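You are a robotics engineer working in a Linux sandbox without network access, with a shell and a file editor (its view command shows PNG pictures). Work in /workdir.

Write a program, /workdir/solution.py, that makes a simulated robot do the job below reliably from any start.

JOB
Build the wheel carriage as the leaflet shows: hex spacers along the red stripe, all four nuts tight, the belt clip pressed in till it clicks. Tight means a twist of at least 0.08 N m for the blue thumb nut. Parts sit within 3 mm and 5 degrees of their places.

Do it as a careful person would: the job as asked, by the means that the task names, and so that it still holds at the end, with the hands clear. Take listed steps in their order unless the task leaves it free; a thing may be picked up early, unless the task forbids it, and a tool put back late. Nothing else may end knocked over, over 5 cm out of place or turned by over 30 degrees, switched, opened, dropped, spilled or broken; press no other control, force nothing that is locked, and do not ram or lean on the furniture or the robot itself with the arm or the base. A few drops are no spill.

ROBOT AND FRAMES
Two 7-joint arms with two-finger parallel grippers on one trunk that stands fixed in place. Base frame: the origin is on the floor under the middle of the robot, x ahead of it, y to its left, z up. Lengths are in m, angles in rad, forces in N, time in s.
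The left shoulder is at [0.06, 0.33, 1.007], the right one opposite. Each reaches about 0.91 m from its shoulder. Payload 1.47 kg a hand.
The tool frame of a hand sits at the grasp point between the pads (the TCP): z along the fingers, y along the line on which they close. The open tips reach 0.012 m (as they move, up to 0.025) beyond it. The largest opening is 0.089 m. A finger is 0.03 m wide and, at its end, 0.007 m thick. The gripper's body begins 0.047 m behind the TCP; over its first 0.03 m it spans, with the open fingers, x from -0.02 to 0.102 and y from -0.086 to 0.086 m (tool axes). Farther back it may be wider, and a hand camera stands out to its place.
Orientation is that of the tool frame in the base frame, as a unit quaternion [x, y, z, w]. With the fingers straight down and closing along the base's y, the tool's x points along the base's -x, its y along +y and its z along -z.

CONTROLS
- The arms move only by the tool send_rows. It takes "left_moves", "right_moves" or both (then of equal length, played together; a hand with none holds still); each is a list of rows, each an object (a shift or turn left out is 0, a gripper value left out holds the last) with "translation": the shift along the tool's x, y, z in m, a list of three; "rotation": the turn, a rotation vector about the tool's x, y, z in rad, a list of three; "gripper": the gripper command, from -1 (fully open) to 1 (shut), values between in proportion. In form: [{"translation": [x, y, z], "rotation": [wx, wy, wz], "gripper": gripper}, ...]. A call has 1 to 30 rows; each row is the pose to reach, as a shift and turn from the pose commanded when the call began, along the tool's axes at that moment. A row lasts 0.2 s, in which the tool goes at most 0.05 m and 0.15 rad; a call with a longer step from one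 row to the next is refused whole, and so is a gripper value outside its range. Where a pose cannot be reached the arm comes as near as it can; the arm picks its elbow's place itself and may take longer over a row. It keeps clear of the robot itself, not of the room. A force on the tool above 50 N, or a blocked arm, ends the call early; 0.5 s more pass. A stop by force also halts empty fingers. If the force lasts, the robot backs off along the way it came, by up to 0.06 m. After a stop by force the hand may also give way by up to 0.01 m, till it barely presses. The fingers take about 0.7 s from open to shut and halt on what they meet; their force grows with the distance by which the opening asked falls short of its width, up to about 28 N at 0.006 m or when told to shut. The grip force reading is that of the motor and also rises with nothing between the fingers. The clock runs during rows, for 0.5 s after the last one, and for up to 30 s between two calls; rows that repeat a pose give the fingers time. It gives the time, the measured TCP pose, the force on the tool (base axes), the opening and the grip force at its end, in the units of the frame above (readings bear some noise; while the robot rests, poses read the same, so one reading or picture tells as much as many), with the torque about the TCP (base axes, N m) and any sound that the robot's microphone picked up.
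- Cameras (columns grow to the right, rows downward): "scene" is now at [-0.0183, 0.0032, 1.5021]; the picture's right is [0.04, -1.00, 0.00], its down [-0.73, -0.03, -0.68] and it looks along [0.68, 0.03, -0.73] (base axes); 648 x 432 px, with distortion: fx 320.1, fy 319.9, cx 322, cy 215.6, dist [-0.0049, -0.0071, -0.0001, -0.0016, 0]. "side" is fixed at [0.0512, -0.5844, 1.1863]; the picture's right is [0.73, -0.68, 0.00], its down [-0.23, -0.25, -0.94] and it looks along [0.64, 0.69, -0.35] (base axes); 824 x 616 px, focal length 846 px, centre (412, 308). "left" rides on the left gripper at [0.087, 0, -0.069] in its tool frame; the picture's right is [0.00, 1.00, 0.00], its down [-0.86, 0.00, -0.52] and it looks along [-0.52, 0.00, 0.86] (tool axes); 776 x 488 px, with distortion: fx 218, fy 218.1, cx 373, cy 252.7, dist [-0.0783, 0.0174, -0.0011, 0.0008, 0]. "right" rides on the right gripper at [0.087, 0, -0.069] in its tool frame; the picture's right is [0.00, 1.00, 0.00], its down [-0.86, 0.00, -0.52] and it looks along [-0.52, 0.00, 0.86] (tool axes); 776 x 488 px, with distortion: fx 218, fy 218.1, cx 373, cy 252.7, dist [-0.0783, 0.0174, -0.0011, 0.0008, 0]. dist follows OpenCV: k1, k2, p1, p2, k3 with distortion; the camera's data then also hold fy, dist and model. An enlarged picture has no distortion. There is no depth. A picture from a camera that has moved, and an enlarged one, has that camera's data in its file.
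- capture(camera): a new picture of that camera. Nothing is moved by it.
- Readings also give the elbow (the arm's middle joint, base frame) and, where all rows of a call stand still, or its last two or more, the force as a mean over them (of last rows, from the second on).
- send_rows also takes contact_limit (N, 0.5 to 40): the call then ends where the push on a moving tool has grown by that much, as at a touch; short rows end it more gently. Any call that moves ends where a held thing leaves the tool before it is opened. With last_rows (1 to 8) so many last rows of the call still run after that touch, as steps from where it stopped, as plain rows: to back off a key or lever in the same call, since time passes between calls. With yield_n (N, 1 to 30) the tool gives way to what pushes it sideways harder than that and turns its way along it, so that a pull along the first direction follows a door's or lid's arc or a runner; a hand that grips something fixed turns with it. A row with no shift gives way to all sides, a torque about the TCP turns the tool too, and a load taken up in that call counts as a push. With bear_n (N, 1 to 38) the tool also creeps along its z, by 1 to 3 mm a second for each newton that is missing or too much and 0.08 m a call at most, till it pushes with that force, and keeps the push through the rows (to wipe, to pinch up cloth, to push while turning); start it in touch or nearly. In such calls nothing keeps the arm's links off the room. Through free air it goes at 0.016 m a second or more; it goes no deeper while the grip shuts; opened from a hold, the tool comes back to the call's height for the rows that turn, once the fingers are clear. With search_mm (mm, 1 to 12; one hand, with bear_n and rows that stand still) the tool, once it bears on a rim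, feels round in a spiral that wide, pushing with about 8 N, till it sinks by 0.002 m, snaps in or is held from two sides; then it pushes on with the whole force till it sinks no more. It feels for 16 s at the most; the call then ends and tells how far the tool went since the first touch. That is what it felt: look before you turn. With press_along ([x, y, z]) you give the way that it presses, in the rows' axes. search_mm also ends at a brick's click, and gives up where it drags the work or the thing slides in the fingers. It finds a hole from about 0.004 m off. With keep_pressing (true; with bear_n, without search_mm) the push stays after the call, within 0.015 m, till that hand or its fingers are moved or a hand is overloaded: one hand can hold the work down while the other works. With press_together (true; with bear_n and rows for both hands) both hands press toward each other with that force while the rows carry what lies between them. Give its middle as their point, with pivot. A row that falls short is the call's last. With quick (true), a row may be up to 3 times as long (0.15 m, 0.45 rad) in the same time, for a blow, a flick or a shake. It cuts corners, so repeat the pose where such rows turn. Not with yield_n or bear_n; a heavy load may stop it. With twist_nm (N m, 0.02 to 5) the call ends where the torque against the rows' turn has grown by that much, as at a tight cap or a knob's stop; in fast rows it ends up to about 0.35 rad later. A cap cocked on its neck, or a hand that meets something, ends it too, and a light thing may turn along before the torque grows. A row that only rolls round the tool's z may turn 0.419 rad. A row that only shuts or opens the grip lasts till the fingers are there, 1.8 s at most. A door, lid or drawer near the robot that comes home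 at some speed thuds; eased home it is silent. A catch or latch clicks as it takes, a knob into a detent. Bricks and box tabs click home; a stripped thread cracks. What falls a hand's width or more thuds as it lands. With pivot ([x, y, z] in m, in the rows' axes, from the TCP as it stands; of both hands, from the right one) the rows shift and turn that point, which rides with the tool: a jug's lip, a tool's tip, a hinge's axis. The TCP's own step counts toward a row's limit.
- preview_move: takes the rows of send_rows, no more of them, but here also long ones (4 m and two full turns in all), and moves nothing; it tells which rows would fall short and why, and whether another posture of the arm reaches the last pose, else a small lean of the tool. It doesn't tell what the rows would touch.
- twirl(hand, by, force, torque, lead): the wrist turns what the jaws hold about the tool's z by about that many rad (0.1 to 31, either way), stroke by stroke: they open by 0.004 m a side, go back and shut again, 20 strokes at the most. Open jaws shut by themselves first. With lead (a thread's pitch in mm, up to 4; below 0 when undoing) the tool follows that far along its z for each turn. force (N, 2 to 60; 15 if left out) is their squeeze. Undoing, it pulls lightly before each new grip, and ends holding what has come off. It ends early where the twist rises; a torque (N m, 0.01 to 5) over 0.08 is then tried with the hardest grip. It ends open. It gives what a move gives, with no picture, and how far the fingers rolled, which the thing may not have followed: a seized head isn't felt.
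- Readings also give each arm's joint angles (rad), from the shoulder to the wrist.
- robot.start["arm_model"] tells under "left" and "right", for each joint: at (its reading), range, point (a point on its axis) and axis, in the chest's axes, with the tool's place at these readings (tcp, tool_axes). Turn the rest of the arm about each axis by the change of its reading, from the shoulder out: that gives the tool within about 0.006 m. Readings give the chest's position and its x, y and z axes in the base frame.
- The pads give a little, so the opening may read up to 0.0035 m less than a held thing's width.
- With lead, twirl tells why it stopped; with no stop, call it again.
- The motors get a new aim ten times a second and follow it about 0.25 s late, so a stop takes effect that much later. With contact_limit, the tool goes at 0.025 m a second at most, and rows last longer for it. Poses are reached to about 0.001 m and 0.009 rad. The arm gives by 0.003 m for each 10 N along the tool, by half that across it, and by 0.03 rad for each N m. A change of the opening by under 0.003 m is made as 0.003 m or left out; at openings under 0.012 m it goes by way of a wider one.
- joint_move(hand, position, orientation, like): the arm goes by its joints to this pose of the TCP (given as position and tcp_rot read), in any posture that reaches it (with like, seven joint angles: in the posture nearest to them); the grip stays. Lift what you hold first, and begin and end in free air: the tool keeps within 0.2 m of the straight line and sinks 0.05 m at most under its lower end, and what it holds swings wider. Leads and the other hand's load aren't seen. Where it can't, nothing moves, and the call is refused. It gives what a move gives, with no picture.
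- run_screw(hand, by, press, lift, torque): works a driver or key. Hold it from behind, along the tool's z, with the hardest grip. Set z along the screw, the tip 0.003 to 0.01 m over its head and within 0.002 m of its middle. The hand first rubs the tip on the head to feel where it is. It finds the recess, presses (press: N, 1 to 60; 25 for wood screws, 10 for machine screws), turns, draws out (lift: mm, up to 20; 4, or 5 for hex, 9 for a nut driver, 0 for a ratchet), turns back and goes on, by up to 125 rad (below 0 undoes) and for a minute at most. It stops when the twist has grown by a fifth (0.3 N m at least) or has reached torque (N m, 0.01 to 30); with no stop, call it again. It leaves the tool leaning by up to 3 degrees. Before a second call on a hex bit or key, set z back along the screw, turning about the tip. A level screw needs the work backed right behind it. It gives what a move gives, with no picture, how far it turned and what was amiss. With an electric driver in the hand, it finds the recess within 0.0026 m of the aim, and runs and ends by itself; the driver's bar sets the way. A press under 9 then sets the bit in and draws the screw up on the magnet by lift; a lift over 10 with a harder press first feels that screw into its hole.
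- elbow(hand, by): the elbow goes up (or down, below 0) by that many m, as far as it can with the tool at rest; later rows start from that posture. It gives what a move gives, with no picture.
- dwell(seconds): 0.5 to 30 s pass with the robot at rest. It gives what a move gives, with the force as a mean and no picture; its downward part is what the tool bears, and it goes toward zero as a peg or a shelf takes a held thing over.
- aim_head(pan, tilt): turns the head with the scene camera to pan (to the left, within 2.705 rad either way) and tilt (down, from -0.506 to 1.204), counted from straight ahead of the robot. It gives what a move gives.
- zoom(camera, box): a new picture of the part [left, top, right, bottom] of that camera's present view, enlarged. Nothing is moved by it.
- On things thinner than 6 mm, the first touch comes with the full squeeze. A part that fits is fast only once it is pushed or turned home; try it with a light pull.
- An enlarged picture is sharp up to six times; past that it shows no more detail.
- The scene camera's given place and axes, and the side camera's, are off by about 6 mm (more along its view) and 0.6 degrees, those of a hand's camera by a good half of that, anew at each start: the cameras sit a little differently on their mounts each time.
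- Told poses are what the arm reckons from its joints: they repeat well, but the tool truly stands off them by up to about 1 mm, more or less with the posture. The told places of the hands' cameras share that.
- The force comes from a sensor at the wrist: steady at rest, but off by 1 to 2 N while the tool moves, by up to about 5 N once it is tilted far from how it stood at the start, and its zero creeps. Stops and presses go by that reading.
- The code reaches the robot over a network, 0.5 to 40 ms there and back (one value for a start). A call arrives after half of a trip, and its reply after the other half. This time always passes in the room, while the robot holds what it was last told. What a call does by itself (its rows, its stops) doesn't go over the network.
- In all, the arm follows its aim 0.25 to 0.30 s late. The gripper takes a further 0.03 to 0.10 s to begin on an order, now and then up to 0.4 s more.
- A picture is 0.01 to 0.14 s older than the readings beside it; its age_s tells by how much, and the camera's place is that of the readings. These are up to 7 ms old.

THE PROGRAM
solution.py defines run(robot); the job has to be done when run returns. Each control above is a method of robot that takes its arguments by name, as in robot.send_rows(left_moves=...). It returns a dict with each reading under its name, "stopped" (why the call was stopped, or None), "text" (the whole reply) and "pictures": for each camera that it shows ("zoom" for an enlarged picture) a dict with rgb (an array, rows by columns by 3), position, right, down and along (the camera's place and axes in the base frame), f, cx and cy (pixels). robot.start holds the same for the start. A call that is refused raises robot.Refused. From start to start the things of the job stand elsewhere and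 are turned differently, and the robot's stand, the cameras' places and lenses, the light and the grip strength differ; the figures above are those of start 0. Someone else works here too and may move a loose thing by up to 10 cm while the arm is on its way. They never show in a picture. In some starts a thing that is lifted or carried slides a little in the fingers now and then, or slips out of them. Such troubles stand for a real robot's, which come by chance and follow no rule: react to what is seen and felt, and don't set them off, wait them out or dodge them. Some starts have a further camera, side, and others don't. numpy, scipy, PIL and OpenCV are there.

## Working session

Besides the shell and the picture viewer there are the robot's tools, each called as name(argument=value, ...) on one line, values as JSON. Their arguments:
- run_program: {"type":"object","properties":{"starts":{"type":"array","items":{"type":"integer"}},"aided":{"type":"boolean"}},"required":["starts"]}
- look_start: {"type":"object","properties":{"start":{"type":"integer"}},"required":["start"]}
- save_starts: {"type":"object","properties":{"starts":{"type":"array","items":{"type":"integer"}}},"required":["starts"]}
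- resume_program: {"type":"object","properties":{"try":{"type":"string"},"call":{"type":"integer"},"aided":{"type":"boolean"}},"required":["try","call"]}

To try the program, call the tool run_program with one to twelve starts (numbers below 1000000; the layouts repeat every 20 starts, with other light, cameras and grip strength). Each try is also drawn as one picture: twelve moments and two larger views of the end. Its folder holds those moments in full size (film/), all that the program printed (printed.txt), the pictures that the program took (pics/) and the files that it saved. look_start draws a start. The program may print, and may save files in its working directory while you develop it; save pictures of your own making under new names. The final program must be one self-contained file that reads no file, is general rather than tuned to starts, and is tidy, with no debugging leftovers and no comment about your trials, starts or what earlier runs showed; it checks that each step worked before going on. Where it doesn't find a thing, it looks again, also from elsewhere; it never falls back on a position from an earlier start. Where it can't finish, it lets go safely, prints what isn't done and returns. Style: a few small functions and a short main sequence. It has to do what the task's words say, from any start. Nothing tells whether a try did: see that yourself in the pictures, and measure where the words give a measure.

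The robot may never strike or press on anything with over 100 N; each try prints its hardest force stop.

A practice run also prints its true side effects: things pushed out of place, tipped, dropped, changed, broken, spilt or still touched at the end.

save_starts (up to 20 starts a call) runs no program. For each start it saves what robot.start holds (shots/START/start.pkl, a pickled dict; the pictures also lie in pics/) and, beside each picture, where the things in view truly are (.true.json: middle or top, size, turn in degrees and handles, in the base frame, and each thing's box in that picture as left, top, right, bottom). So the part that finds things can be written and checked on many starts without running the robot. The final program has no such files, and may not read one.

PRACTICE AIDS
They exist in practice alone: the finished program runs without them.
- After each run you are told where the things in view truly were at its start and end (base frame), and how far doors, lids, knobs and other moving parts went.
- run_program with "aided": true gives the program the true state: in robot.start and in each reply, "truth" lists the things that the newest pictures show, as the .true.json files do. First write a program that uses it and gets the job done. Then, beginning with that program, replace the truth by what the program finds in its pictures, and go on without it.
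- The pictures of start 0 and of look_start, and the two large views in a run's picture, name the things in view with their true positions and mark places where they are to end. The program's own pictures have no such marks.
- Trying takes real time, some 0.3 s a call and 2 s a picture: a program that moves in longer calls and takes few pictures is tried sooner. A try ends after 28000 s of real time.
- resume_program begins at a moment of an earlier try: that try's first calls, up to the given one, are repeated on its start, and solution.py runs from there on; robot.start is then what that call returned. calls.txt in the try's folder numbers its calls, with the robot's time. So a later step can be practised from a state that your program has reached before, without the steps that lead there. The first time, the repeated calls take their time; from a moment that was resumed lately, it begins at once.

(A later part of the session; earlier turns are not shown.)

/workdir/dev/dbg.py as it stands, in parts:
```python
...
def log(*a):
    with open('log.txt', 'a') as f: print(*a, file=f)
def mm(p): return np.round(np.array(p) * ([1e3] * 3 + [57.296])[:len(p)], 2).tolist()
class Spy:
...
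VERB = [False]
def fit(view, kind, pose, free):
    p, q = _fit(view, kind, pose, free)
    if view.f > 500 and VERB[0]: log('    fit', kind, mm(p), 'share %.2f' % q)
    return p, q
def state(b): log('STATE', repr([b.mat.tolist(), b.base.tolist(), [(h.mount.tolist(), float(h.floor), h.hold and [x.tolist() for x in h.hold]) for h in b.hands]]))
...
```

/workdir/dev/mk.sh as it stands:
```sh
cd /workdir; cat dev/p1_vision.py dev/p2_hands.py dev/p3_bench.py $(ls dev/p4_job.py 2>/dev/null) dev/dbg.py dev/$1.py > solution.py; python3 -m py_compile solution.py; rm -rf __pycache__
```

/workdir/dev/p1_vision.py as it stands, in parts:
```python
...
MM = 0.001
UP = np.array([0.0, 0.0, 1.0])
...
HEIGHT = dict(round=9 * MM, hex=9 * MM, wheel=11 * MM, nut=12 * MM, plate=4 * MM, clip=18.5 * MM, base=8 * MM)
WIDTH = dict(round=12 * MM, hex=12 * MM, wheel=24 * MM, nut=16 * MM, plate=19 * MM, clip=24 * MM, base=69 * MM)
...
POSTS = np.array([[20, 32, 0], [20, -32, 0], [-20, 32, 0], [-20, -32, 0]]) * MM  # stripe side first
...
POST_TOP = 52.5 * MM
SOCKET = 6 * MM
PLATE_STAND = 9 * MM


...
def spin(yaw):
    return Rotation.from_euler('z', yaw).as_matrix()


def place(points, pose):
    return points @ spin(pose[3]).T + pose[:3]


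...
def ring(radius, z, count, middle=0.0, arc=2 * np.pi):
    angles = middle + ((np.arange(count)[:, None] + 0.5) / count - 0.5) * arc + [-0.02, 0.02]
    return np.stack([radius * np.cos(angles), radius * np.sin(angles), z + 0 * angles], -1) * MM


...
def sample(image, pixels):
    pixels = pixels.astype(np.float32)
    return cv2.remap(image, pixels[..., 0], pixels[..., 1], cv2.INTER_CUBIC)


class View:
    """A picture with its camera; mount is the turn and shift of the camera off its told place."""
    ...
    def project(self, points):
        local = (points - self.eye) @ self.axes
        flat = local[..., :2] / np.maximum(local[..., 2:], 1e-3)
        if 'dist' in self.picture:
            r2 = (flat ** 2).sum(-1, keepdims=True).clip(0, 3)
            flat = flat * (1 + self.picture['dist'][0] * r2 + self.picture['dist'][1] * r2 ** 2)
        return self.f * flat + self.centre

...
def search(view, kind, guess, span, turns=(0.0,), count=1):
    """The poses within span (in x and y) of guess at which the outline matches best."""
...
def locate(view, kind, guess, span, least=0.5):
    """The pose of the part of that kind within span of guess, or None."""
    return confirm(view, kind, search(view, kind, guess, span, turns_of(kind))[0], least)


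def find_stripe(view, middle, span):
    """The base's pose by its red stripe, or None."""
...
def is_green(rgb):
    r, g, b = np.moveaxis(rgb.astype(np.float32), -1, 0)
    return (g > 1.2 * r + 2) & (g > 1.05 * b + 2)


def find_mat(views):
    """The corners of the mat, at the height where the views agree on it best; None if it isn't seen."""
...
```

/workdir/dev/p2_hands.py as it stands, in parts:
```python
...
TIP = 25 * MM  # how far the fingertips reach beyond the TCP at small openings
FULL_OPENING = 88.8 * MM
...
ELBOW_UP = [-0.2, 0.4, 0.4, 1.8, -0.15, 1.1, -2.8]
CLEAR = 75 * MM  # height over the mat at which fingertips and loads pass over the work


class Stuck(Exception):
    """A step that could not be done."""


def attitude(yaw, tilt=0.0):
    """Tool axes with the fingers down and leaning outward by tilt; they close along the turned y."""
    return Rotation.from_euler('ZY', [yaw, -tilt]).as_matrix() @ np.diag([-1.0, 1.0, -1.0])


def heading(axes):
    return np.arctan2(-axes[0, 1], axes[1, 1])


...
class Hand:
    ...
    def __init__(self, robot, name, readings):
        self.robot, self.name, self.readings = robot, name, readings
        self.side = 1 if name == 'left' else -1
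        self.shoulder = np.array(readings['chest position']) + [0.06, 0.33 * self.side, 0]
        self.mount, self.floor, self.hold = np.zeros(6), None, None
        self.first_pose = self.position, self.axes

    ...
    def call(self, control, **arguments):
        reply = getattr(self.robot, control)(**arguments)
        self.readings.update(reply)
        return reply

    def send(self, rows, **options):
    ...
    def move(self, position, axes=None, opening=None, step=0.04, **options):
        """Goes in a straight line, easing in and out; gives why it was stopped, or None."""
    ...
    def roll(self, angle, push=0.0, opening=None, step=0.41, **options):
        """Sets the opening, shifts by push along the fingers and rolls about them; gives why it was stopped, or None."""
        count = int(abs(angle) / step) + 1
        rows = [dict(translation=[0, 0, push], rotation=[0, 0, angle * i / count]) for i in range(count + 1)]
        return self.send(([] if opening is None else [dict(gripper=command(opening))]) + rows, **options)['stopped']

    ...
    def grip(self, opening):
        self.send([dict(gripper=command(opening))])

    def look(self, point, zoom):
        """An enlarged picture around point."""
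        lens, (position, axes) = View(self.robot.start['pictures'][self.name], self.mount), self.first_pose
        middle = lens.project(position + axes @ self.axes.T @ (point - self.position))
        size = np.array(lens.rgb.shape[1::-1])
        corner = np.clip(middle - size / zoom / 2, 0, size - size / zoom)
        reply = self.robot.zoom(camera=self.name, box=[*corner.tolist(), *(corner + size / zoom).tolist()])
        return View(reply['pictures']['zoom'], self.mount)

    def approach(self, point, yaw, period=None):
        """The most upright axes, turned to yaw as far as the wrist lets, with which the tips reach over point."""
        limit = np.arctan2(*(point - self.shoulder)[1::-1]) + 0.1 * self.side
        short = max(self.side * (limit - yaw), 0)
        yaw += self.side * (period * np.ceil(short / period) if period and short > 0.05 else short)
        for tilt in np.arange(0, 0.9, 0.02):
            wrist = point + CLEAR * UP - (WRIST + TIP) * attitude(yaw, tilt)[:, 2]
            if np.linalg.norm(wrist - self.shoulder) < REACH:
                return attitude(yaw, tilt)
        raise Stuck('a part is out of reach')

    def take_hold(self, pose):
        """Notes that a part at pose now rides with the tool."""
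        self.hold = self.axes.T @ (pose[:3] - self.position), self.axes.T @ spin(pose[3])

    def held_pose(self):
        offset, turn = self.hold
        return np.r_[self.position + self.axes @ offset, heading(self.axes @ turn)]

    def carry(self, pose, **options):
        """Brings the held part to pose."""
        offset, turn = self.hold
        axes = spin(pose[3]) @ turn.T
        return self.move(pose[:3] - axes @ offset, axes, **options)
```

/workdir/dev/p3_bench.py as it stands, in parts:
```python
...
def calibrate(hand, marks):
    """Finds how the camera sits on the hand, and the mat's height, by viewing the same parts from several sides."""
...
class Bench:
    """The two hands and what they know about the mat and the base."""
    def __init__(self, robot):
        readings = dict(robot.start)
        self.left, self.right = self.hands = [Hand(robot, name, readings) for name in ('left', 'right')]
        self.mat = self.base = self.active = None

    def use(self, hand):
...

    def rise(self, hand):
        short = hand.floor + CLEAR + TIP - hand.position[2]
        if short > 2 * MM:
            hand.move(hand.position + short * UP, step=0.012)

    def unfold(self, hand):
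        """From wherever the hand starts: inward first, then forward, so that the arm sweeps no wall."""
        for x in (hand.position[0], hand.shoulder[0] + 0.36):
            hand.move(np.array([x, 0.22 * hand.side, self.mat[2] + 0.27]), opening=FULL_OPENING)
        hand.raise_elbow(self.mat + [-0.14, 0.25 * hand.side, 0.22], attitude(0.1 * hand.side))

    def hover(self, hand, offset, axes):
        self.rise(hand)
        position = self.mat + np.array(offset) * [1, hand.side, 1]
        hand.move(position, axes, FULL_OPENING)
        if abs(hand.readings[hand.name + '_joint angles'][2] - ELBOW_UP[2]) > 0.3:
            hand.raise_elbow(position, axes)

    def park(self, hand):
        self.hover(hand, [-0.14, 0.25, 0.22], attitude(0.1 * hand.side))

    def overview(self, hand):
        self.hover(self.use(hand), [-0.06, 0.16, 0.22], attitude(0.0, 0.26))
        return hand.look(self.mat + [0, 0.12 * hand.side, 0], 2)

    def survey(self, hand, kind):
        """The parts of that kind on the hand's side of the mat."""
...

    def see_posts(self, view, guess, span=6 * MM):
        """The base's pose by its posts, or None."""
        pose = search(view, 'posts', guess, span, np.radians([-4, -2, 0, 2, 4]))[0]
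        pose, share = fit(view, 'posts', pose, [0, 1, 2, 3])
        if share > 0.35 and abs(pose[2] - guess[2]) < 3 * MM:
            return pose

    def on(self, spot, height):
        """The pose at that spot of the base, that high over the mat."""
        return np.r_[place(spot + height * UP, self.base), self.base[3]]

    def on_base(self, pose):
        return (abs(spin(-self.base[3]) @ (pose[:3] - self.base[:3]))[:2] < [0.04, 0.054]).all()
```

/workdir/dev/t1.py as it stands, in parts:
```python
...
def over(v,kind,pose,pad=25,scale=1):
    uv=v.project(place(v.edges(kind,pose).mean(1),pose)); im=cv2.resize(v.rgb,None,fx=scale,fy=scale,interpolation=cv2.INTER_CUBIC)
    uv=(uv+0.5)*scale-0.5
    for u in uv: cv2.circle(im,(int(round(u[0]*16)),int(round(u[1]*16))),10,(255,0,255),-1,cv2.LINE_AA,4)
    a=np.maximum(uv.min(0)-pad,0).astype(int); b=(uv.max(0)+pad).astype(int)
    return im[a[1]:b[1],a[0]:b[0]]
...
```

View /workdir/dev/m.png

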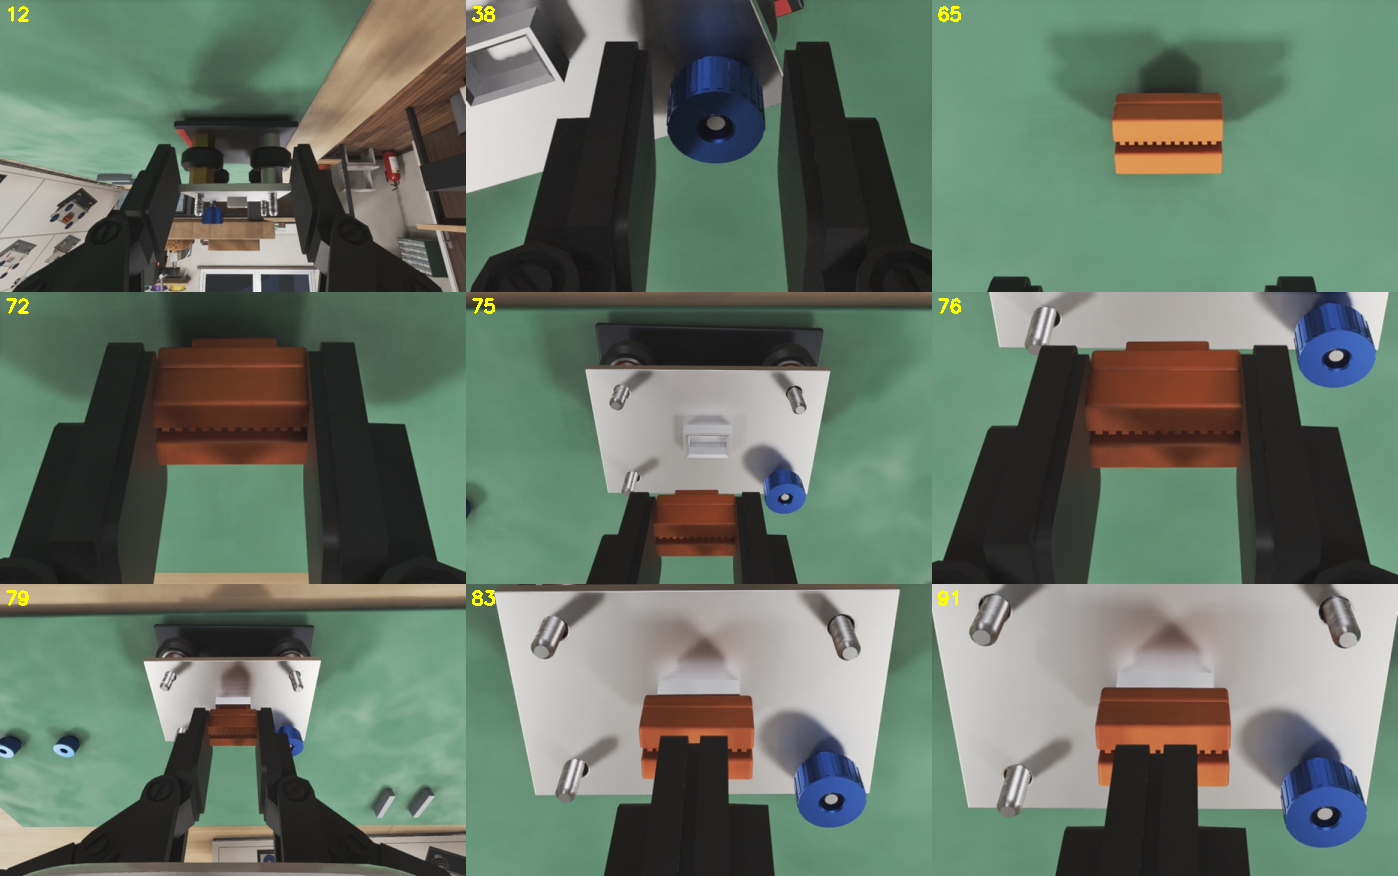

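```bash
cd /workdir; cp -r dev /tmp/dev_bak1; cat > dev/p4_job.py <<'E'


# ---------------------------------------------------------------- taking parts

def close_up(hand, kind, pose):
    return hand.look(pose[:3] + HEIGHT[kind] * UP, 3.2 if kind == 'plate' else 6)


def see(hand, kind, pose, span, least=0.5):
    return locate(close_up(hand, kind, pose), kind, pose, span, least)


def crowding(view, kind, pose, yaw):
    """The share of the fingers' footprints beside a part that is not bare mat."""
    x, y = np.mgrid[-17:18:2, 3:21:2].reshape(2, -1) * MM
    y = np.r_[y + WIDTH[kind] / 2, -y - WIDTH[kind] / 2]
    pixels = view.project(place(np.c_[np.r_[x, x], y, 0 * y], np.r_[pose[:3], yaw]))
    body = np.vstack([ring(WIDTH[kind] / MM / 2 + 2, z, 16)[:, 0] for z in (0, HEIGHT[kind] / MM)])
    hull = cv2.convexHull(view.project(place(body, pose)).astype(np.float32))
    beside = [cv2.pointPolygonTest(hull, pixel.tolist(), False) < 0 for pixel in pixels]
    return np.mean(beside & ~is_green(sample(cv2.blur(view.rgb, (5, 5)), pixels[None])[0]))


def grip_axes(hand, kind, pose, view=None):
    """Tool axes for gripping a part; with a view, turned so that the fingers have room beside it."""
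    period = dict(hex=np.pi / 3, clip=np.pi, plate=np.pi).get(kind)
    axes = hand.approach(pose[:3], pose[3], period)
    if view is None or period == np.pi:
        return axes
    turns = np.arange(0, np.pi, period or np.pi / 12)
    costs = [crowding(view, kind, pose, heading(axes) + hand.side * turn) + 0.03 * turn for turn in turns]
    return hand.approach(pose[:3], heading(axes) + hand.side * turns[np.argmin(costs)])


def grip_point(kind, pose, axes):
    """Where the TCP goes so that the pads' lower ends meet the part."""
    lean = -axes[2, 0]
    low = dict(plate=5 * MM, clip=10 * MM).get(kind, 1.2 * MM) + 13 * MM * lean
    return pose[:3] + low * UP - min(40 * MM * lean, 8 * MM) * axes[:, 0] * [1, 1, 0] - TIP * axes[:, 2]


def take(hand, kind, pose):
    """Grips the part at pose."""
    axes = grip_axes(hand, kind, pose)
    hand.move(hand.over(grip_point(kind, pose, axes)), axes, WIDTH[kind] + 10 * MM)
    pose = expect(see(hand, kind, pose, 10 * MM), f'the {kind} has gone')
    axes = grip_axes(hand, kind, pose, hand.look(pose[:3], 4))
    point = grip_point(kind, pose, axes)
    if not np.allclose(axes, hand.axes, atol=0.1):
        hand.move(hand.over(point), axes)
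    hand.move(point, axes, step=6 * MM, contact_limit=3)
    expect(np.linalg.norm(hand.position - point) < 2.5 * MM, f'the fingers met something beside the {kind}')
    expect(see(hand, kind, pose, 3 * MM, 0.25), f'the {kind} has gone')
    hand.grip(0)
    expect(abs(hand.width - WIDTH[kind]) < 2.5 * MM, f'the grip missed the {kind}')
    pose = expect(see(hand, kind, pose, 4 * MM, 0.25), f'the {kind} shifted in the grip')
    hand.take_hold(pose if kind in ('clip', 'plate') else np.r_[pose[:3], heading(axes)])
    hand.taken_from = hand.held_pose()


def fetch(bench, kind):
    """Finds a loose part of that kind and lifts it; gives the hand that holds it."""
    for hand in bench.hands if kind in ('round', 'hex', 'plate') else bench.hands[::-1]:
        poses = [pose for pose in bench.survey(hand, kind) if not bench.on_base(pose)]
        for pose in sorted(poses, key=lambda pose: np.linalg.norm(pose[:2] - bench.base[:2])):
            pose = see(hand, kind, pose, 4 * MM, 0.65 if kind == 'plate' else 0.5)
            if pose is not None:
                take(hand, kind, pose)
                hand.rise()
                return hand
    raise Setback(f'no {kind} is to be seen')


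def let_go(hand):
    """Frees the hand; what it still holds goes back to where it was taken from."""
    if hand.hold is not None and hand.width > 5 * MM:
        hand.rise()
        hand.carry(hand.taken_from + [0, 0, CLEAR, 0])
        hand.carry(hand.taken_from, step=6 * MM, contact_limit=2)
    hand.release()


# ---------------------------------------------------------------- the base

def see_base(bench, hand, guess, span=8 * MM):
    """The base's pose by its posts, or by the top plate once that is on; None if it isn't near guess."""
    if bench.covered:
        seat = np.array([0, 0, SEAT['plate'], 0])
        pose = see(hand, 'plate', guess + seat, span, 0.35)
        return None if pose is None else pose - seat
    view = hand.look(guess[:3] + POST_TOP * UP, 3.5)
    pose, share = fit(view, 'posts', search(view, 'posts', guess, span, np.radians(np.arange(-6, 7, 2)))[0], [0, 1, 2, 3])
    if share > 0.35 and abs(pose[2] - guess[2]) < 3 * MM:
        return pose


def bring_base(bench):
    """Sets the base on the near side of the mat, where both hands reach it upright."""
    hand, handle = bench.left, np.array([-20, 0, 30]) * MM
    base = expect(find_stripe(bench.overview(hand), np.r_[bench.mat[:2], hand.floor], np.array([0.16, 0.3])),
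                  'the base is not to be seen')
    for height, limit in ((55 * MM, None), (0, 3)):
        axes = hand.approach(place(handle, base), base[3])
        hand.move(place(handle, base) + height * UP - TIP * axes[:, 2], axes, step=0.04 if height else 6 * MM,
                  **(dict(contact_limit=limit) if limit else {}))
        if height:
            base = expect(see_base(bench, hand, base, 10 * MM), 'the base has gone')
    hand.grip(0)
    expect(abs(hand.width - WIDTH['base']) < 3 * MM, 'the grip missed the base')
    hand.take_hold(base)
    goal = np.r_[bench.mat[:2] + spin(base[3])[:2, :2] @ [-0.085, 0], base[2:]]
    hand.carry(base + [0, 0, 4 * MM, 0])
    hand.carry(goal + [0, 0, 4 * MM, 0], step=15 * MM)
    hand.carry(goal - [0, 0, MM, 0], step=2 * MM, contact_limit=3)
    hand.hold = None
    hand.grip(FULL_OPENING)
    hand.rise()
    bench.base = expect(see_base(bench, hand, goal), 'the base did not come along')


# ---------------------------------------------------------------- fitting parts

def line_up(bench, hand, kind, spot):
    """Holds the part over its spot on the base, measuring both afresh."""
    hand.carry(bench.on(spot, CLEAR))
    expect(hand.width > WIDTH[kind] - 3 * MM, f'the {kind} slipped out')
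    held = hand.held_pose()
    pose = expect(see(hand, kind, held, 3 * MM, 0.25), f'the {kind} slid in the fingers')
    note('drift', kind, pose - held)
    expect(np.linalg.norm(pose[:3] - held[:3]) < MM, f'the {kind} slid in the fingers')
    hand.take_hold(pose if kind in ('clip', 'plate') else np.r_[pose[:3], held[3]])
    bench.base = expect(see_base(bench, hand, bench.base), 'the base has gone')


def put_on(bench, kind, spot, seat):
    """Fetches a part and lowers it onto its spot on the base."""
    hand = fetch(bench, kind)
    mouth = SEAT['plate'] + HEIGHT['plate'] + SOCKET if kind == 'clip' else POST_TOP
    for nudge in NUDGES:
        line_up(bench, hand, kind, spot)
        hand.carry(bench.on(spot + nudge, mouth + 3 * MM))
        note('aim', kind, hand.held_pose() - bench.on(spot + nudge, mouth + 3 * MM))
        hand.carry(bench.on(spot + nudge, seat - 0.5 * MM), step=4 * MM, contact_limit=4)
        note('end', kind, hand.held_pose() - bench.on(spot + nudge, seat))
        if hand.held_pose()[2] - bench.base[2] < min(seat + 4 * MM, mouth - MM):
            break
    else:
        raise Setback(f'the {kind} would not go on')
    hand.hold = None
    if kind == 'nut':
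        hand.roll(STROKE, PUSH)
        hand.roll(-STROKE, -PUSH, WIDTH[kind] + 6 * MM)
    hand.release()
    note('seated', kind, see(hand, kind, bench.on(spot, seat), 3 * MM, 0.25) - bench.on(spot, seat))


def steady(bench, hand):
    """Grips the top plate at the hand's end, leaning out of the other hand's way."""
    axes = attitude(bench.base[3] - hand.side * np.pi / 2, 0.65)
    point = bench.on(np.array([0, 44 * MM * hand.side, 0]), 29 * MM)[:3] - 21 * MM * axes[:, 2]
    hand.move(point - 0.05 * axes[:, 2], axes, 0.08)
    hand.move(point, axes, step=0.01, contact_limit=3)
    hand.grip(0)
    expect(abs(hand.width - 58 * MM) < 3 * MM, 'the grip missed the top plate')


def tighten(bench, hand, spot):
    """Runs a nut down stroke by stroke till the twist rises, then proves that twist with a fresh grip."""
    opening, outward = WIDTH['nut'] + 6 * MM, attitude(bench.base[3] - hand.side * np.pi / 2)
    hand.move(bench.on(spot, 65 * MM + TIP)[:3], outward, opening)
    view, nut = close_up(hand, 'nut', bench.on(spot, SEAT['nut'])), bench.on(spot, SEAT['nut'])
    nut = expect(locate(view, 'nut', nut, 8 * MM, 0.25), 'a nut is not on its post')
    nut = fit(view, 'nut', nut, [0, 1, 2])[0]
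    note('nut before', 'nut', nut - bench.on(spot, 0))
    hand.move(np.r_[nut[:2], bench.base[2] + 47.5 * MM + TIP], outward, step=0.01, contact_limit=3)
    hand.roll(-STROKE / 2 + 0.6 * hand.side)
    start = heading(hand.axes)
    for _ in range(16):
        stopped = hand.roll(STROKE, PUSH, 0, twist_nm=TWIST)
        hand.roll(-((start - heading(hand.axes) + 0.5) % (2 * np.pi) - 0.5), 0 if stopped else -PUSH, opening)
        if stopped:
            break
    proved = hand.roll(0.6, 0, 0, step=0.1, twist_nm=TWIST)
    hand.grip(opening)
    hand.move(hand.position + 20 * MM * UP)
    hand.roll((heading(hand.axes) - heading(outward) + np.pi) % (2 * np.pi) - np.pi)
    view = close_up(hand, 'nut', nut)
    nut = fit(view, 'nut', search(view, 'nut', np.r_[nut[:2], bench.base[2] + 42 * MM, 0], 5 * MM)[0], [0, 1, 2])[0]
    note('nut after', 'nut', nut - bench.on(spot, 0))
    expect(proved and nut[2] - bench.base[2] < 43.5 * MM, 'a nut is not tight')


def tighten_nuts(bench):
    """Each hand tightens the two nuts at its end while the other holds the carriage."""
    def stand_by(hand):
        hand.move(bench.base[:3] + [0, 0.17 * hand.side, 0.15], attitude(-hand.side * np.pi / 2))

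    bench.base = expect(see_base(bench, bench.active, bench.base), 'the base has gone')
    for hand in bench.hands:
        bench.park(hand)
        hand.roll(-hand.side * (1.5 * np.pi - 0.1))
    for turner, holder in (bench.hands, bench.hands[::-1]):
        steady(bench, holder)
        for spot in POSTS[POSTS[:, 1] * turner.side > 0]:
            tighten(bench, turner, spot)
        stand_by(turner)
        holder.grip(0.08)
        holder.move(holder.position - 0.06 * holder.axes[:, 2])
        stand_by(holder)
    for hand in bench.hands:
        hand.roll(hand.side * (1.5 * np.pi - 0.1))
        bench.park(hand)


def press_clip(bench):
    """Presses the clip home with the shut fingertips."""
    hand = bench.active
    hand.move(bench.on(CENTRE, CLEAR + TIP)[:3], attitude(bench.base[3]), 0)
    for force in (25, 38, 40):
        hand.move(bench.on(CENTRE, 25 * MM + TIP)[:3], step=5 * MM, contact_limit=force)
        if hand.heard in ('snap', 'click'):
            return hand.release()
    raise Setback('the clip did not click')


# ---------------------------------------------------------------- the job

def get_ready(bench):
    """Finds the mat, brings both hands over it and calibrates their cameras."""
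    corners = find_mat([View(bench.robot.start['pictures'][name]) for name in ('scene', 'left', 'right')])
    bench.mat = expect(corners, 'the mat is not to be seen').mean(0)
    for hand in bench.hands:
        hand.floor = bench.mat[2]
        bench.unfold(hand)
    for hand, kinds in ((bench.right, ('wheel', 'nut')), (bench.left, ('round', 'hex'))):
        marks = [(kind, pose) for kind in kinds for pose in bench.survey(hand, kind)]
        expect(len(marks) > 2 and calibrate(hand, marks), 'a hand camera could not be calibrated')


def attempt(bench, name, step, *arguments):
    """Does a step, freeing the hands and beginning it anew after a setback."""
    for _ in range(TRIES):
        try:
            return step(bench, *arguments)
        except Setback as setback:
            reason = setback
            note('SETBACK', name, reason)
            for hand in bench.hands:
                let_go(hand)
    raise Setback(f'{name} and all later steps: {reason}')


def build(bench):
    attempt(bench, 'getting ready', get_ready)
    attempt(bench, 'placing the base', bring_base)
    for seat, kinds in STACK:
        for kind, post in zip(kinds, POSTS):
            attempt(bench, f'fitting a {kind}', put_on, kind, post, seat)
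    attempt(bench, 'fitting the top plate', put_on, 'plate', CENTRE, SEAT['plate'])
    bench.covered = True
    if globals().get('SHORT'): return
    for post in POSTS:
        attempt(bench, 'fitting a nut', put_on, 'nut', post, SEAT['nut'])
    attempt(bench, 'tightening the nuts', tighten_nuts)
    attempt(bench, 'fitting the clip', put_on, 'clip', CENTRE, SEAT['clip'])
    attempt(bench, 'pressing the clip', press_clip)
    for hand in bench.hands:
        bench.park(hand)
E
python3 - <<'E'
s=open('dev/p1_vision.py').read()
s=s.replace('''PLATE_STAND = 9 * MM
''','''PLATE_STAND = 8.5 * MM
CENTRE = np.zeros(3)
SPACERS = ('hex', 'hex', 'round', 'round')
STACK = ((8 * MM, SPACERS), (17 * MM, ('wheel',) * 4), (28 * MM, SPACERS))  # height and parts of each layer
SEAT = dict(plate=37 * MM, nut=45.5 * MM, clip=42.5 * MM)  # where they rest before they are turned or pressed
''')
open('dev/p1_vision.py','w').write(s)
s=open('dev/p2_hands.py').read()
s=s.replace('''class Stuck(Exception):
    """A step that could not be done."""
''','''STROKE = 3.65  # one stroke on a nut, in rad
PUSH = 2 * MM  # how far the hand leads a nut down during a stroke
TWIST = 0.13  # N m
NUDGES = np.array([[0, 0, 0], [1, 0, 0], [-1, 0, 0], [0, 1, 0], [0, -1, 0], [2, 0, 0], [-2, 0, 0]]) * MM
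TRIES = 5


class Setback(Exception):
    """A step that did not work."""


def expect(result, otherwise):
    if result is None or (np.ndim(result) == 0 and not result):
        raise Setback(otherwise)
    return result
''').replace("raise Stuck(","raise Setback(").replace("CLEAR = 75 * MM  # height over the mat at which fingertips and loads pass over the work\n\n\n","CLEAR = 75 * MM  # height over the mat at which fingertips and loads pass over the work\n")
s=s.replace("self.mount, self.floor, self.hold = np.zeros(6), None, None","self.mount = np.zeros(6)\n        self.floor = self.hold = self.taken_from = self.heard = None")
s=s.replace("        self.readings.update(reply)\n","        self.readings.update(reply)\n        self.heard = reply.get('heard')\n")
s=s.replace('''    def look(self''','''    def over(self, point):
        """The TCP's place at passing height over point."""
        return np.r_[point[:2], self.floor + CLEAR + TIP]

    def rise(self):
        if self.over(self.position)[2] > self.position[2] + 2 * MM:
            self.move(self.over(self.position), step=0.02)

    def release(self):
        """Opens a little and rises."""
        self.hold = None
        self.grip(self.width + 7 * MM)
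        self.rise()

    def look(self''')
open('dev/p2_hands.py','w').write(s)
s=open('dev/p3_bench.py').read()
a=s.index('    def rise(self'); b=s.index('    def unfold')
s=s[:a]+s[b:]
a=s.index('    def see_posts(self'); b=s.index('    def on(self')
s=s[:a]+s[b:]
s=s.replace('self.rise(hand)','hand.rise()').replace("        self.mat = self.base = self.active = None\n","        self.robot, self.covered = robot, False\n        self.mat = self.base = self.active = None\n")
open('dev/p3_bench.py','w').write(s)
s=open('dev/dbg.py').read()
s+='''_B = []
def note(tag, kind, x):
    log('  NOTE', tag, kind, mm(x) if isinstance(x, np.ndarray) else x)
    if tag == 'SETBACK':
        print(tag, kind, x)
        _B[0].robot.capture(camera=_B[0].active.name); _B[0].robot.capture(camera='scene')
_attempt = attempt
def attempt(bench, name, *a):
    log('==', name)
    if bench.base is not None: state(bench)
    VERB[0] = name != 'getting ready'
    return _attempt(bench, name, *a)
'''
open('dev/dbg.py','w').write(s)
E
cat > dev/e10.py <<'E'
SHORT = True
def run(robot):
    robot = Spy(robot)
    try:
        b = Bench(robot); _B.append(b)
        build(b)
        state(b); print('done')
    except Exception:
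        log(_tb.format_exc()); print(_tb.format_exc()[-300:])
E
sh dev/mk.sh e10; python3 -m pyflakes solution.py 2>/dev/null | head
```

```text
(no output)
```

run_program(starts=[3,4,5,6])

```text
start 3: the program ran to its end; ended at 442 s after 318 calls; force stops 0; side effects: none; picture: runs/019_start3/film.png
truly, at the start (base frame, m): carriage base plate middle [0.738, -0.002, 0.774], turned -91.0 degrees; round spacer middle [0.624, 0.095, 0.752], turned -91.0 degrees; round spacer middle [0.625, 0.187, 0.752], turned -91.0 degrees; black guide wheel middle [0.626, -0.09, 0.753], turned -91.0 degrees; round spacer middle [0.625, 0.141, 0.752], turned -91.0 degrees; round spacer middle [0.626, 0.233, 0.752], turned -91.0 degrees; black guide wheel middle [0.626, -0.145, 0.753], turned -91.0 degrees; brass hex spacer middle [0.679, 0.094, 0.752], turned -91.0 degrees; brass hex spacer middle [0.68, 0.186, 0.752], turned -91.0 degrees; black guide wheel middle [0.625, -0.2, 0.753], turned -91.0 degrees; brass hex spacer middle [0.68, 0.14, 0.752], turned -91.0 degrees; brass hex spacer middle [0.681, 0.232, 0.752], turned -91.0 degrees; black guide wheel middle [0.624, -0.255, 0.753], turned -91.0 degrees; carriage top plate middle [0.795, 0.172, 0.762], turned -91.0 degrees; blue thumb nut middle [0.691, -0.096, 0.754], turned -91.0 degrees; blue thumb nut middle [0.691, -0.148, 0.754], turned -91.0 degrees
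truly, at the end (base frame, m): carriage base plate middle [0.62, -0.005, 0.774], turned -91.0 degrees; round spacer middle [0.601, 0.028, 0.76], turned -92.0 degrees; round spacer middle [0.627, 0.129, 0.754], turned -89.0 degrees; black guide wheel middle [0.641, 0.027, 0.77], turned -92.0 degrees; round spacer middle [0.599, -0.036, 0.76], turned -89.0 degrees; round spacer middle [0.626, 0.233, 0.752], turned -91.0 degrees; black guide wheel middle [0.639, -0.037, 0.77], turned -92.0 degrees; brass hex spacer middle [0.641, 0.027, 0.76], turned -92.0 degrees; brass hex spacer middle [0.641, 0.027, 0.78], turned -91.0 degrees; black guide wheel middle [0.601, 0.027, 0.77], turned -93.0 degrees; brass hex spacer middle [0.639, -0.037, 0.76], turned -91.0 degrees; brass hex spacer middle [0.681, 0.232, 0.752], turned -91.0 degrees; black guide wheel middle [0.6, -0.036, 0.77], turned -25.0 degrees; carriage top plate middle [0.795, 0.172, 0.762], turned -91.0 degrees; blue thumb nut middle [0.691, -0.096, 0.754], turned -91.0 degrees; blue thumb nut middle [0.691, -0.148, 0.754], turned -91.0 degrees
SETBACK fitting a round the round slipped out
SETBACK fitting a wheel the wheel slid in the fingers
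SETBACK fitting a hex no hex is to be seen
SETBACK fitting a hex no hex is to be seen
SETBACK fitting a hex no hex is to be seen
SETBACK fitting a hex no hex is to be seen
SETBACK fitting a hex no hex is to be seen
^^^^^^^^^^^^^^^^^^^^^^^^^^^^^^^^^^^^^^^^^
  File "solution.py", line 807, in attempt
    return _attempt(bench, name, *a)
  File "solution.py", line 728, in attempt
    raise Setback(f'{name} and all later steps: {reason}')
<run_path>.Setback: fitting a hex and all later steps: no hex is to be seen

start 4: the program ran to its end; ended at 512 s after 355 calls; force stops 0; side effects: none; picture: runs/019_start4/film.png
truly, at the start (base frame, m): carriage base plate middle [0.75, 0.01, 0.774], turned -90.0 degrees; round spacer middle [0.635, 0.105, 0.752], turned -90.0 degrees; round spacer middle [0.635, 0.197, 0.752], turned -90.0 degrees; black guide wheel middle [0.64, -0.08, 0.753], turned -90.0 degrees; round spacer middle [0.635, 0.151, 0.752], turned -90.0 degrees; round spacer middle [0.635, 0.243, 0.752], turned -90.0 degrees; black guide wheel middle [0.64, -0.135, 0.753], turned -90.0 degrees; brass hex spacer middle [0.69, 0.105, 0.752], turned -90.0 degrees; brass hex spacer middle [0.69, 0.197, 0.752], turned -90.0 degrees; black guide wheel middle [0.64, -0.19, 0.753], turned -90.0 degrees; brass hex spacer middle [0.69, 0.151, 0.752], turned -90.0 degrees; brass hex spacer middle [0.69, 0.243, 0.752], turned -90.0 degrees; black guide wheel middle [0.64, -0.245, 0.753], turned -90.0 degrees; carriage top plate middle [0.805, 0.185, 0.762], turned -90.0 degrees; blue thumb nut middle [0.705, -0.085, 0.754], turned -90.0 degrees; blue thumb nut middle [0.705, -0.137, 0.754], turned -90.0 degrees
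truly, at the end (base frame, m): carriage base plate middle [0.637, 0.01, 0.774], turned -92.0 degrees; round spacer middle [0.617, 0.043, 0.76], turned -92.0 degrees; round spacer middle [0.618, 0.043, 0.78], turned -92.0 degrees; black guide wheel middle [0.657, 0.042, 0.77], turned -92.0 degrees; round spacer middle [0.616, -0.021, 0.76], turned -91.0 degrees; round spacer middle [0.616, -0.021, 0.78], turned -92.0 degrees; black guide wheel middle [0.655, -0.022, 0.77], turned -91.0 degrees; brass hex spacer middle [0.657, 0.041, 0.76], turned -91.0 degrees; brass hex spacer middle [0.657, 0.041, 0.78], turned -92.0 degrees; black guide wheel middle [0.618, 0.043, 0.77], turned -92.0 degrees; brass hex spacer middle [0.655, -0.022, 0.76], turned -91.0 degrees; brass hex spacer middle [0.656, -0.022, 0.78], turned -91.0 degrees; black guide wheel middle [0.616, -0.021, 0.77], turned -19.0 degrees; carriage top plate middle [0.637, 0.011, 0.79], turned -92.0 degrees; blue thumb nut middle [0.705, -0.085, 0.754], turned -90.0 degrees; blue thumb nut middle [0.705, -0.137, 0.754], turned -90.0 degrees
SETBACK fitting the top plate the plate slid in the fingers
done

start 5: the program ran to its end; ended at 521 s after 378 calls; force stops 0; side effects: none; picture: runs/019_start5/film.png
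truly, at the start (base frame, m): carriage base plate middle [0.733, -0.015, 0.774], turned -91.0 degrees; round spacer middle [0.619, 0.081, 0.752], turned -91.0 degrees; round spacer middle [0.62, 0.173, 0.752], turned -91.0 degrees; black guide wheel middle [0.622, -0.104, 0.753], turned -91.0 degrees; round spacer middle [0.619, 0.127, 0.752], turned -91.0 degrees; round spacer middle [0.62, 0.219, 0.752], turned -91.0 degrees; black guide wheel middle [0.621, -0.159, 0.753], turned -91.0 degrees; brass hex spacer middle [0.674, 0.081, 0.752], turned -91.0 degrees; brass hex spacer middle [0.675, 0.173, 0.752], turned -91.0 degrees; black guide wheel middle [0.62, -0.214, 0.753], turned -91.0 degrees; brass hex spacer middle [0.674, 0.127, 0.752], turned -91.0 degrees; brass hex spacer middle [0.675, 0.219, 0.752], turned -91.0 degrees; black guide wheel middle [0.62, -0.269, 0.753], turned -91.0 degrees; carriage top plate middle [0.79, 0.159, 0.762], turned -91.0 degrees; blue thumb nut middle [0.687, -0.109, 0.754], turned -91.0 degrees; blue thumb nut middle [0.686, -0.161, 0.754], turned -91.0 degrees
truly, at the end (base frame, m): carriage base plate middle [0.605, -0.02, 0.774], turned -92.0 degrees; round spacer middle [0.586, 0.013, 0.76], turned -93.0 degrees; round spacer middle [0.645, 0.167, 0.754], turned -106.0 degrees; black guide wheel middle [0.626, 0.011, 0.77], turned -93.0 degrees; round spacer middle [0.584, -0.051, 0.76], turned -93.0 degrees; round spacer middle [0.586, 0.013, 0.78], turned -94.0 degrees; black guide wheel middle [0.623, -0.052, 0.77], turned -101.0 degrees; brass hex spacer middle [0.626, 0.011, 0.76], turned -93.0 degrees; brass hex spacer middle [0.626, 0.012, 0.78], turned -92.0 degrees; black guide wheel middle [0.586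, 0.013, 0.77], turned -93.0 degrees; brass hex spacer middle [0.624, -0.052, 0.76], turned -92.0 degrees; brass hex spacer middle [0.624, -0.053, 0.78], turned -92.0 degrees; black guide wheel middle [0.583, -0.051, 0.77], turned -21.0 degrees; carriage top plate middle [0.79, 0.159, 0.762], turned -91.0 degrees; blue thumb nut middle [0.687, -0.109, 0.754], turned -91.0 degrees; blue thumb nut middle [0.686, -0.161, 0.754], turned -91.0 degrees
SETBACK fitting a wheel the wheel slid in the fingers
SETBACK fitting a round the round slipped out
SETBACK fitting a round no round is to be seen
SETBACK fitting a round no round is to be seen
SETBACK fitting a round no round is to be seen
SETBACK fitting a round no round is to be seen
SETBACK fitting a round no round is to be seen
^^^^^^^^^^^^^^^^^^^^^^^^^^^^^^^^^^^^^
  File "solution.py", line 807, in attempt
    return _attempt(bench, name, *a)
  File "solution.py", line 728, in attempt
    raise Setback(f'{name} and all later steps: {reason}')
<run_path>.Setback: fitting a round and all later steps: no round is to be seen

start 6: the program ran to its end; ended at 422 s after 317 calls; force stops 0; side effects: none; picture: runs/019_start6/film.png
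truly, at the start (base frame, m): carriage base plate middle [0.747, 0.015, 0.774], turned -89.0 degrees; round spacer middle [0.631, 0.109, 0.752], turned -89.0 degrees; round spacer middle [0.63, 0.201, 0.752], turned -89.0 degrees; black guide wheel middle [0.638, -0.076, 0.753], turned -89.0 degrees; round spacer middle [0.63, 0.155, 0.752], turned -89.0 degrees; round spacer middle [0.629, 0.247, 0.752], turned -89.0 degrees; black guide wheel middle [0.639, -0.131, 0.753], turned -89.0 degrees; brass hex spacer middle [0.686, 0.11, 0.752], turned -89.0 degrees; brass hex spacer middle [0.685, 0.202, 0.752], turned -89.0 degrees; black guide wheel middle [0.64, -0.186, 0.753], turned -89.0 degrees; brass hex spacer middle [0.685, 0.156, 0.752], turned -89.0 degrees; brass hex spacer middle [0.684, 0.248, 0.752], turned -89.0 degrees; black guide wheel middle [0.64, -0.241, 0.753], turned -89.0 degrees; carriage top plate middle [0.8, 0.191, 0.762], turned -89.0 degrees; blue thumb nut middle [0.703, -0.08, 0.754], turned -89.0 degrees; blue thumb nut middle [0.704, -0.132, 0.754], turned -89.0 degrees
truly, at the end (base frame, m): carriage base plate middle [0.63, 0.011, 0.774], turned -90.0 degrees; round spacer middle [0.61, 0.043, 0.76], turned -68.0 degrees; round spacer middle [0.63, 0.201, 0.752], turned -89.0 degrees; black guide wheel middle [0.649, 0.043, 0.77], turned -89.0 degrees; round spacer middle [0.61, -0.021, 0.76], turned -88.0 degrees; round spacer middle [0.629, 0.247, 0.752], turned -89.0 degrees; black guide wheel middle [0.65, -0.021, 0.77], turned -87.0 degrees; brass hex spacer middle [0.649, 0.043, 0.76], turned -89.0 degrees; brass hex spacer middle [0.65, -0.02, 0.76], turned -89.0 degrees; black guide wheel middle [0.61, 0.043,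 0.77], turned -90.0 degrees; brass hex spacer middle [0.76, 0.071, 0.754], turned -161.0 degrees; brass hex spacer middle [0.649, 0.043, 0.78], turned -90.0 degrees; black guide wheel middle [0.61, -0.021, 0.77], turned -14.0 degrees; carriage top plate middle [0.8, 0.191, 0.762], turned -89.0 degrees; blue thumb nut middle [0.703, -0.08, 0.754], turned -89.0 degrees; blue thumb nut middle [0.704, -0.132, 0.754], turned -89.0 degrees
SETBACK fitting a hex the hex slipped out
SETBACK fitting a round the round slipped out
SETBACK fitting a hex no hex is to be seen
SETBACK fitting a hex no hex is to be seen
SETBACK fitting a hex no hex is to be seen
SETBACK fitting a hex no hex is to be seen
SETBACK fitting a hex no hex is to be seen
^^^^^^^^^^^^^^^^^^^^^^^^^^^^^^^^^^^^^^^^^
  File "solution.py", line 807, in attempt
    return _attempt(bench, name, *a)
  File "solution.py", line 728, in attempt
    raise Setback(f'{name} and all later steps: {reason}')
<run_path>.Setback: fitting a hex and all later steps: no hex is to be seen
```

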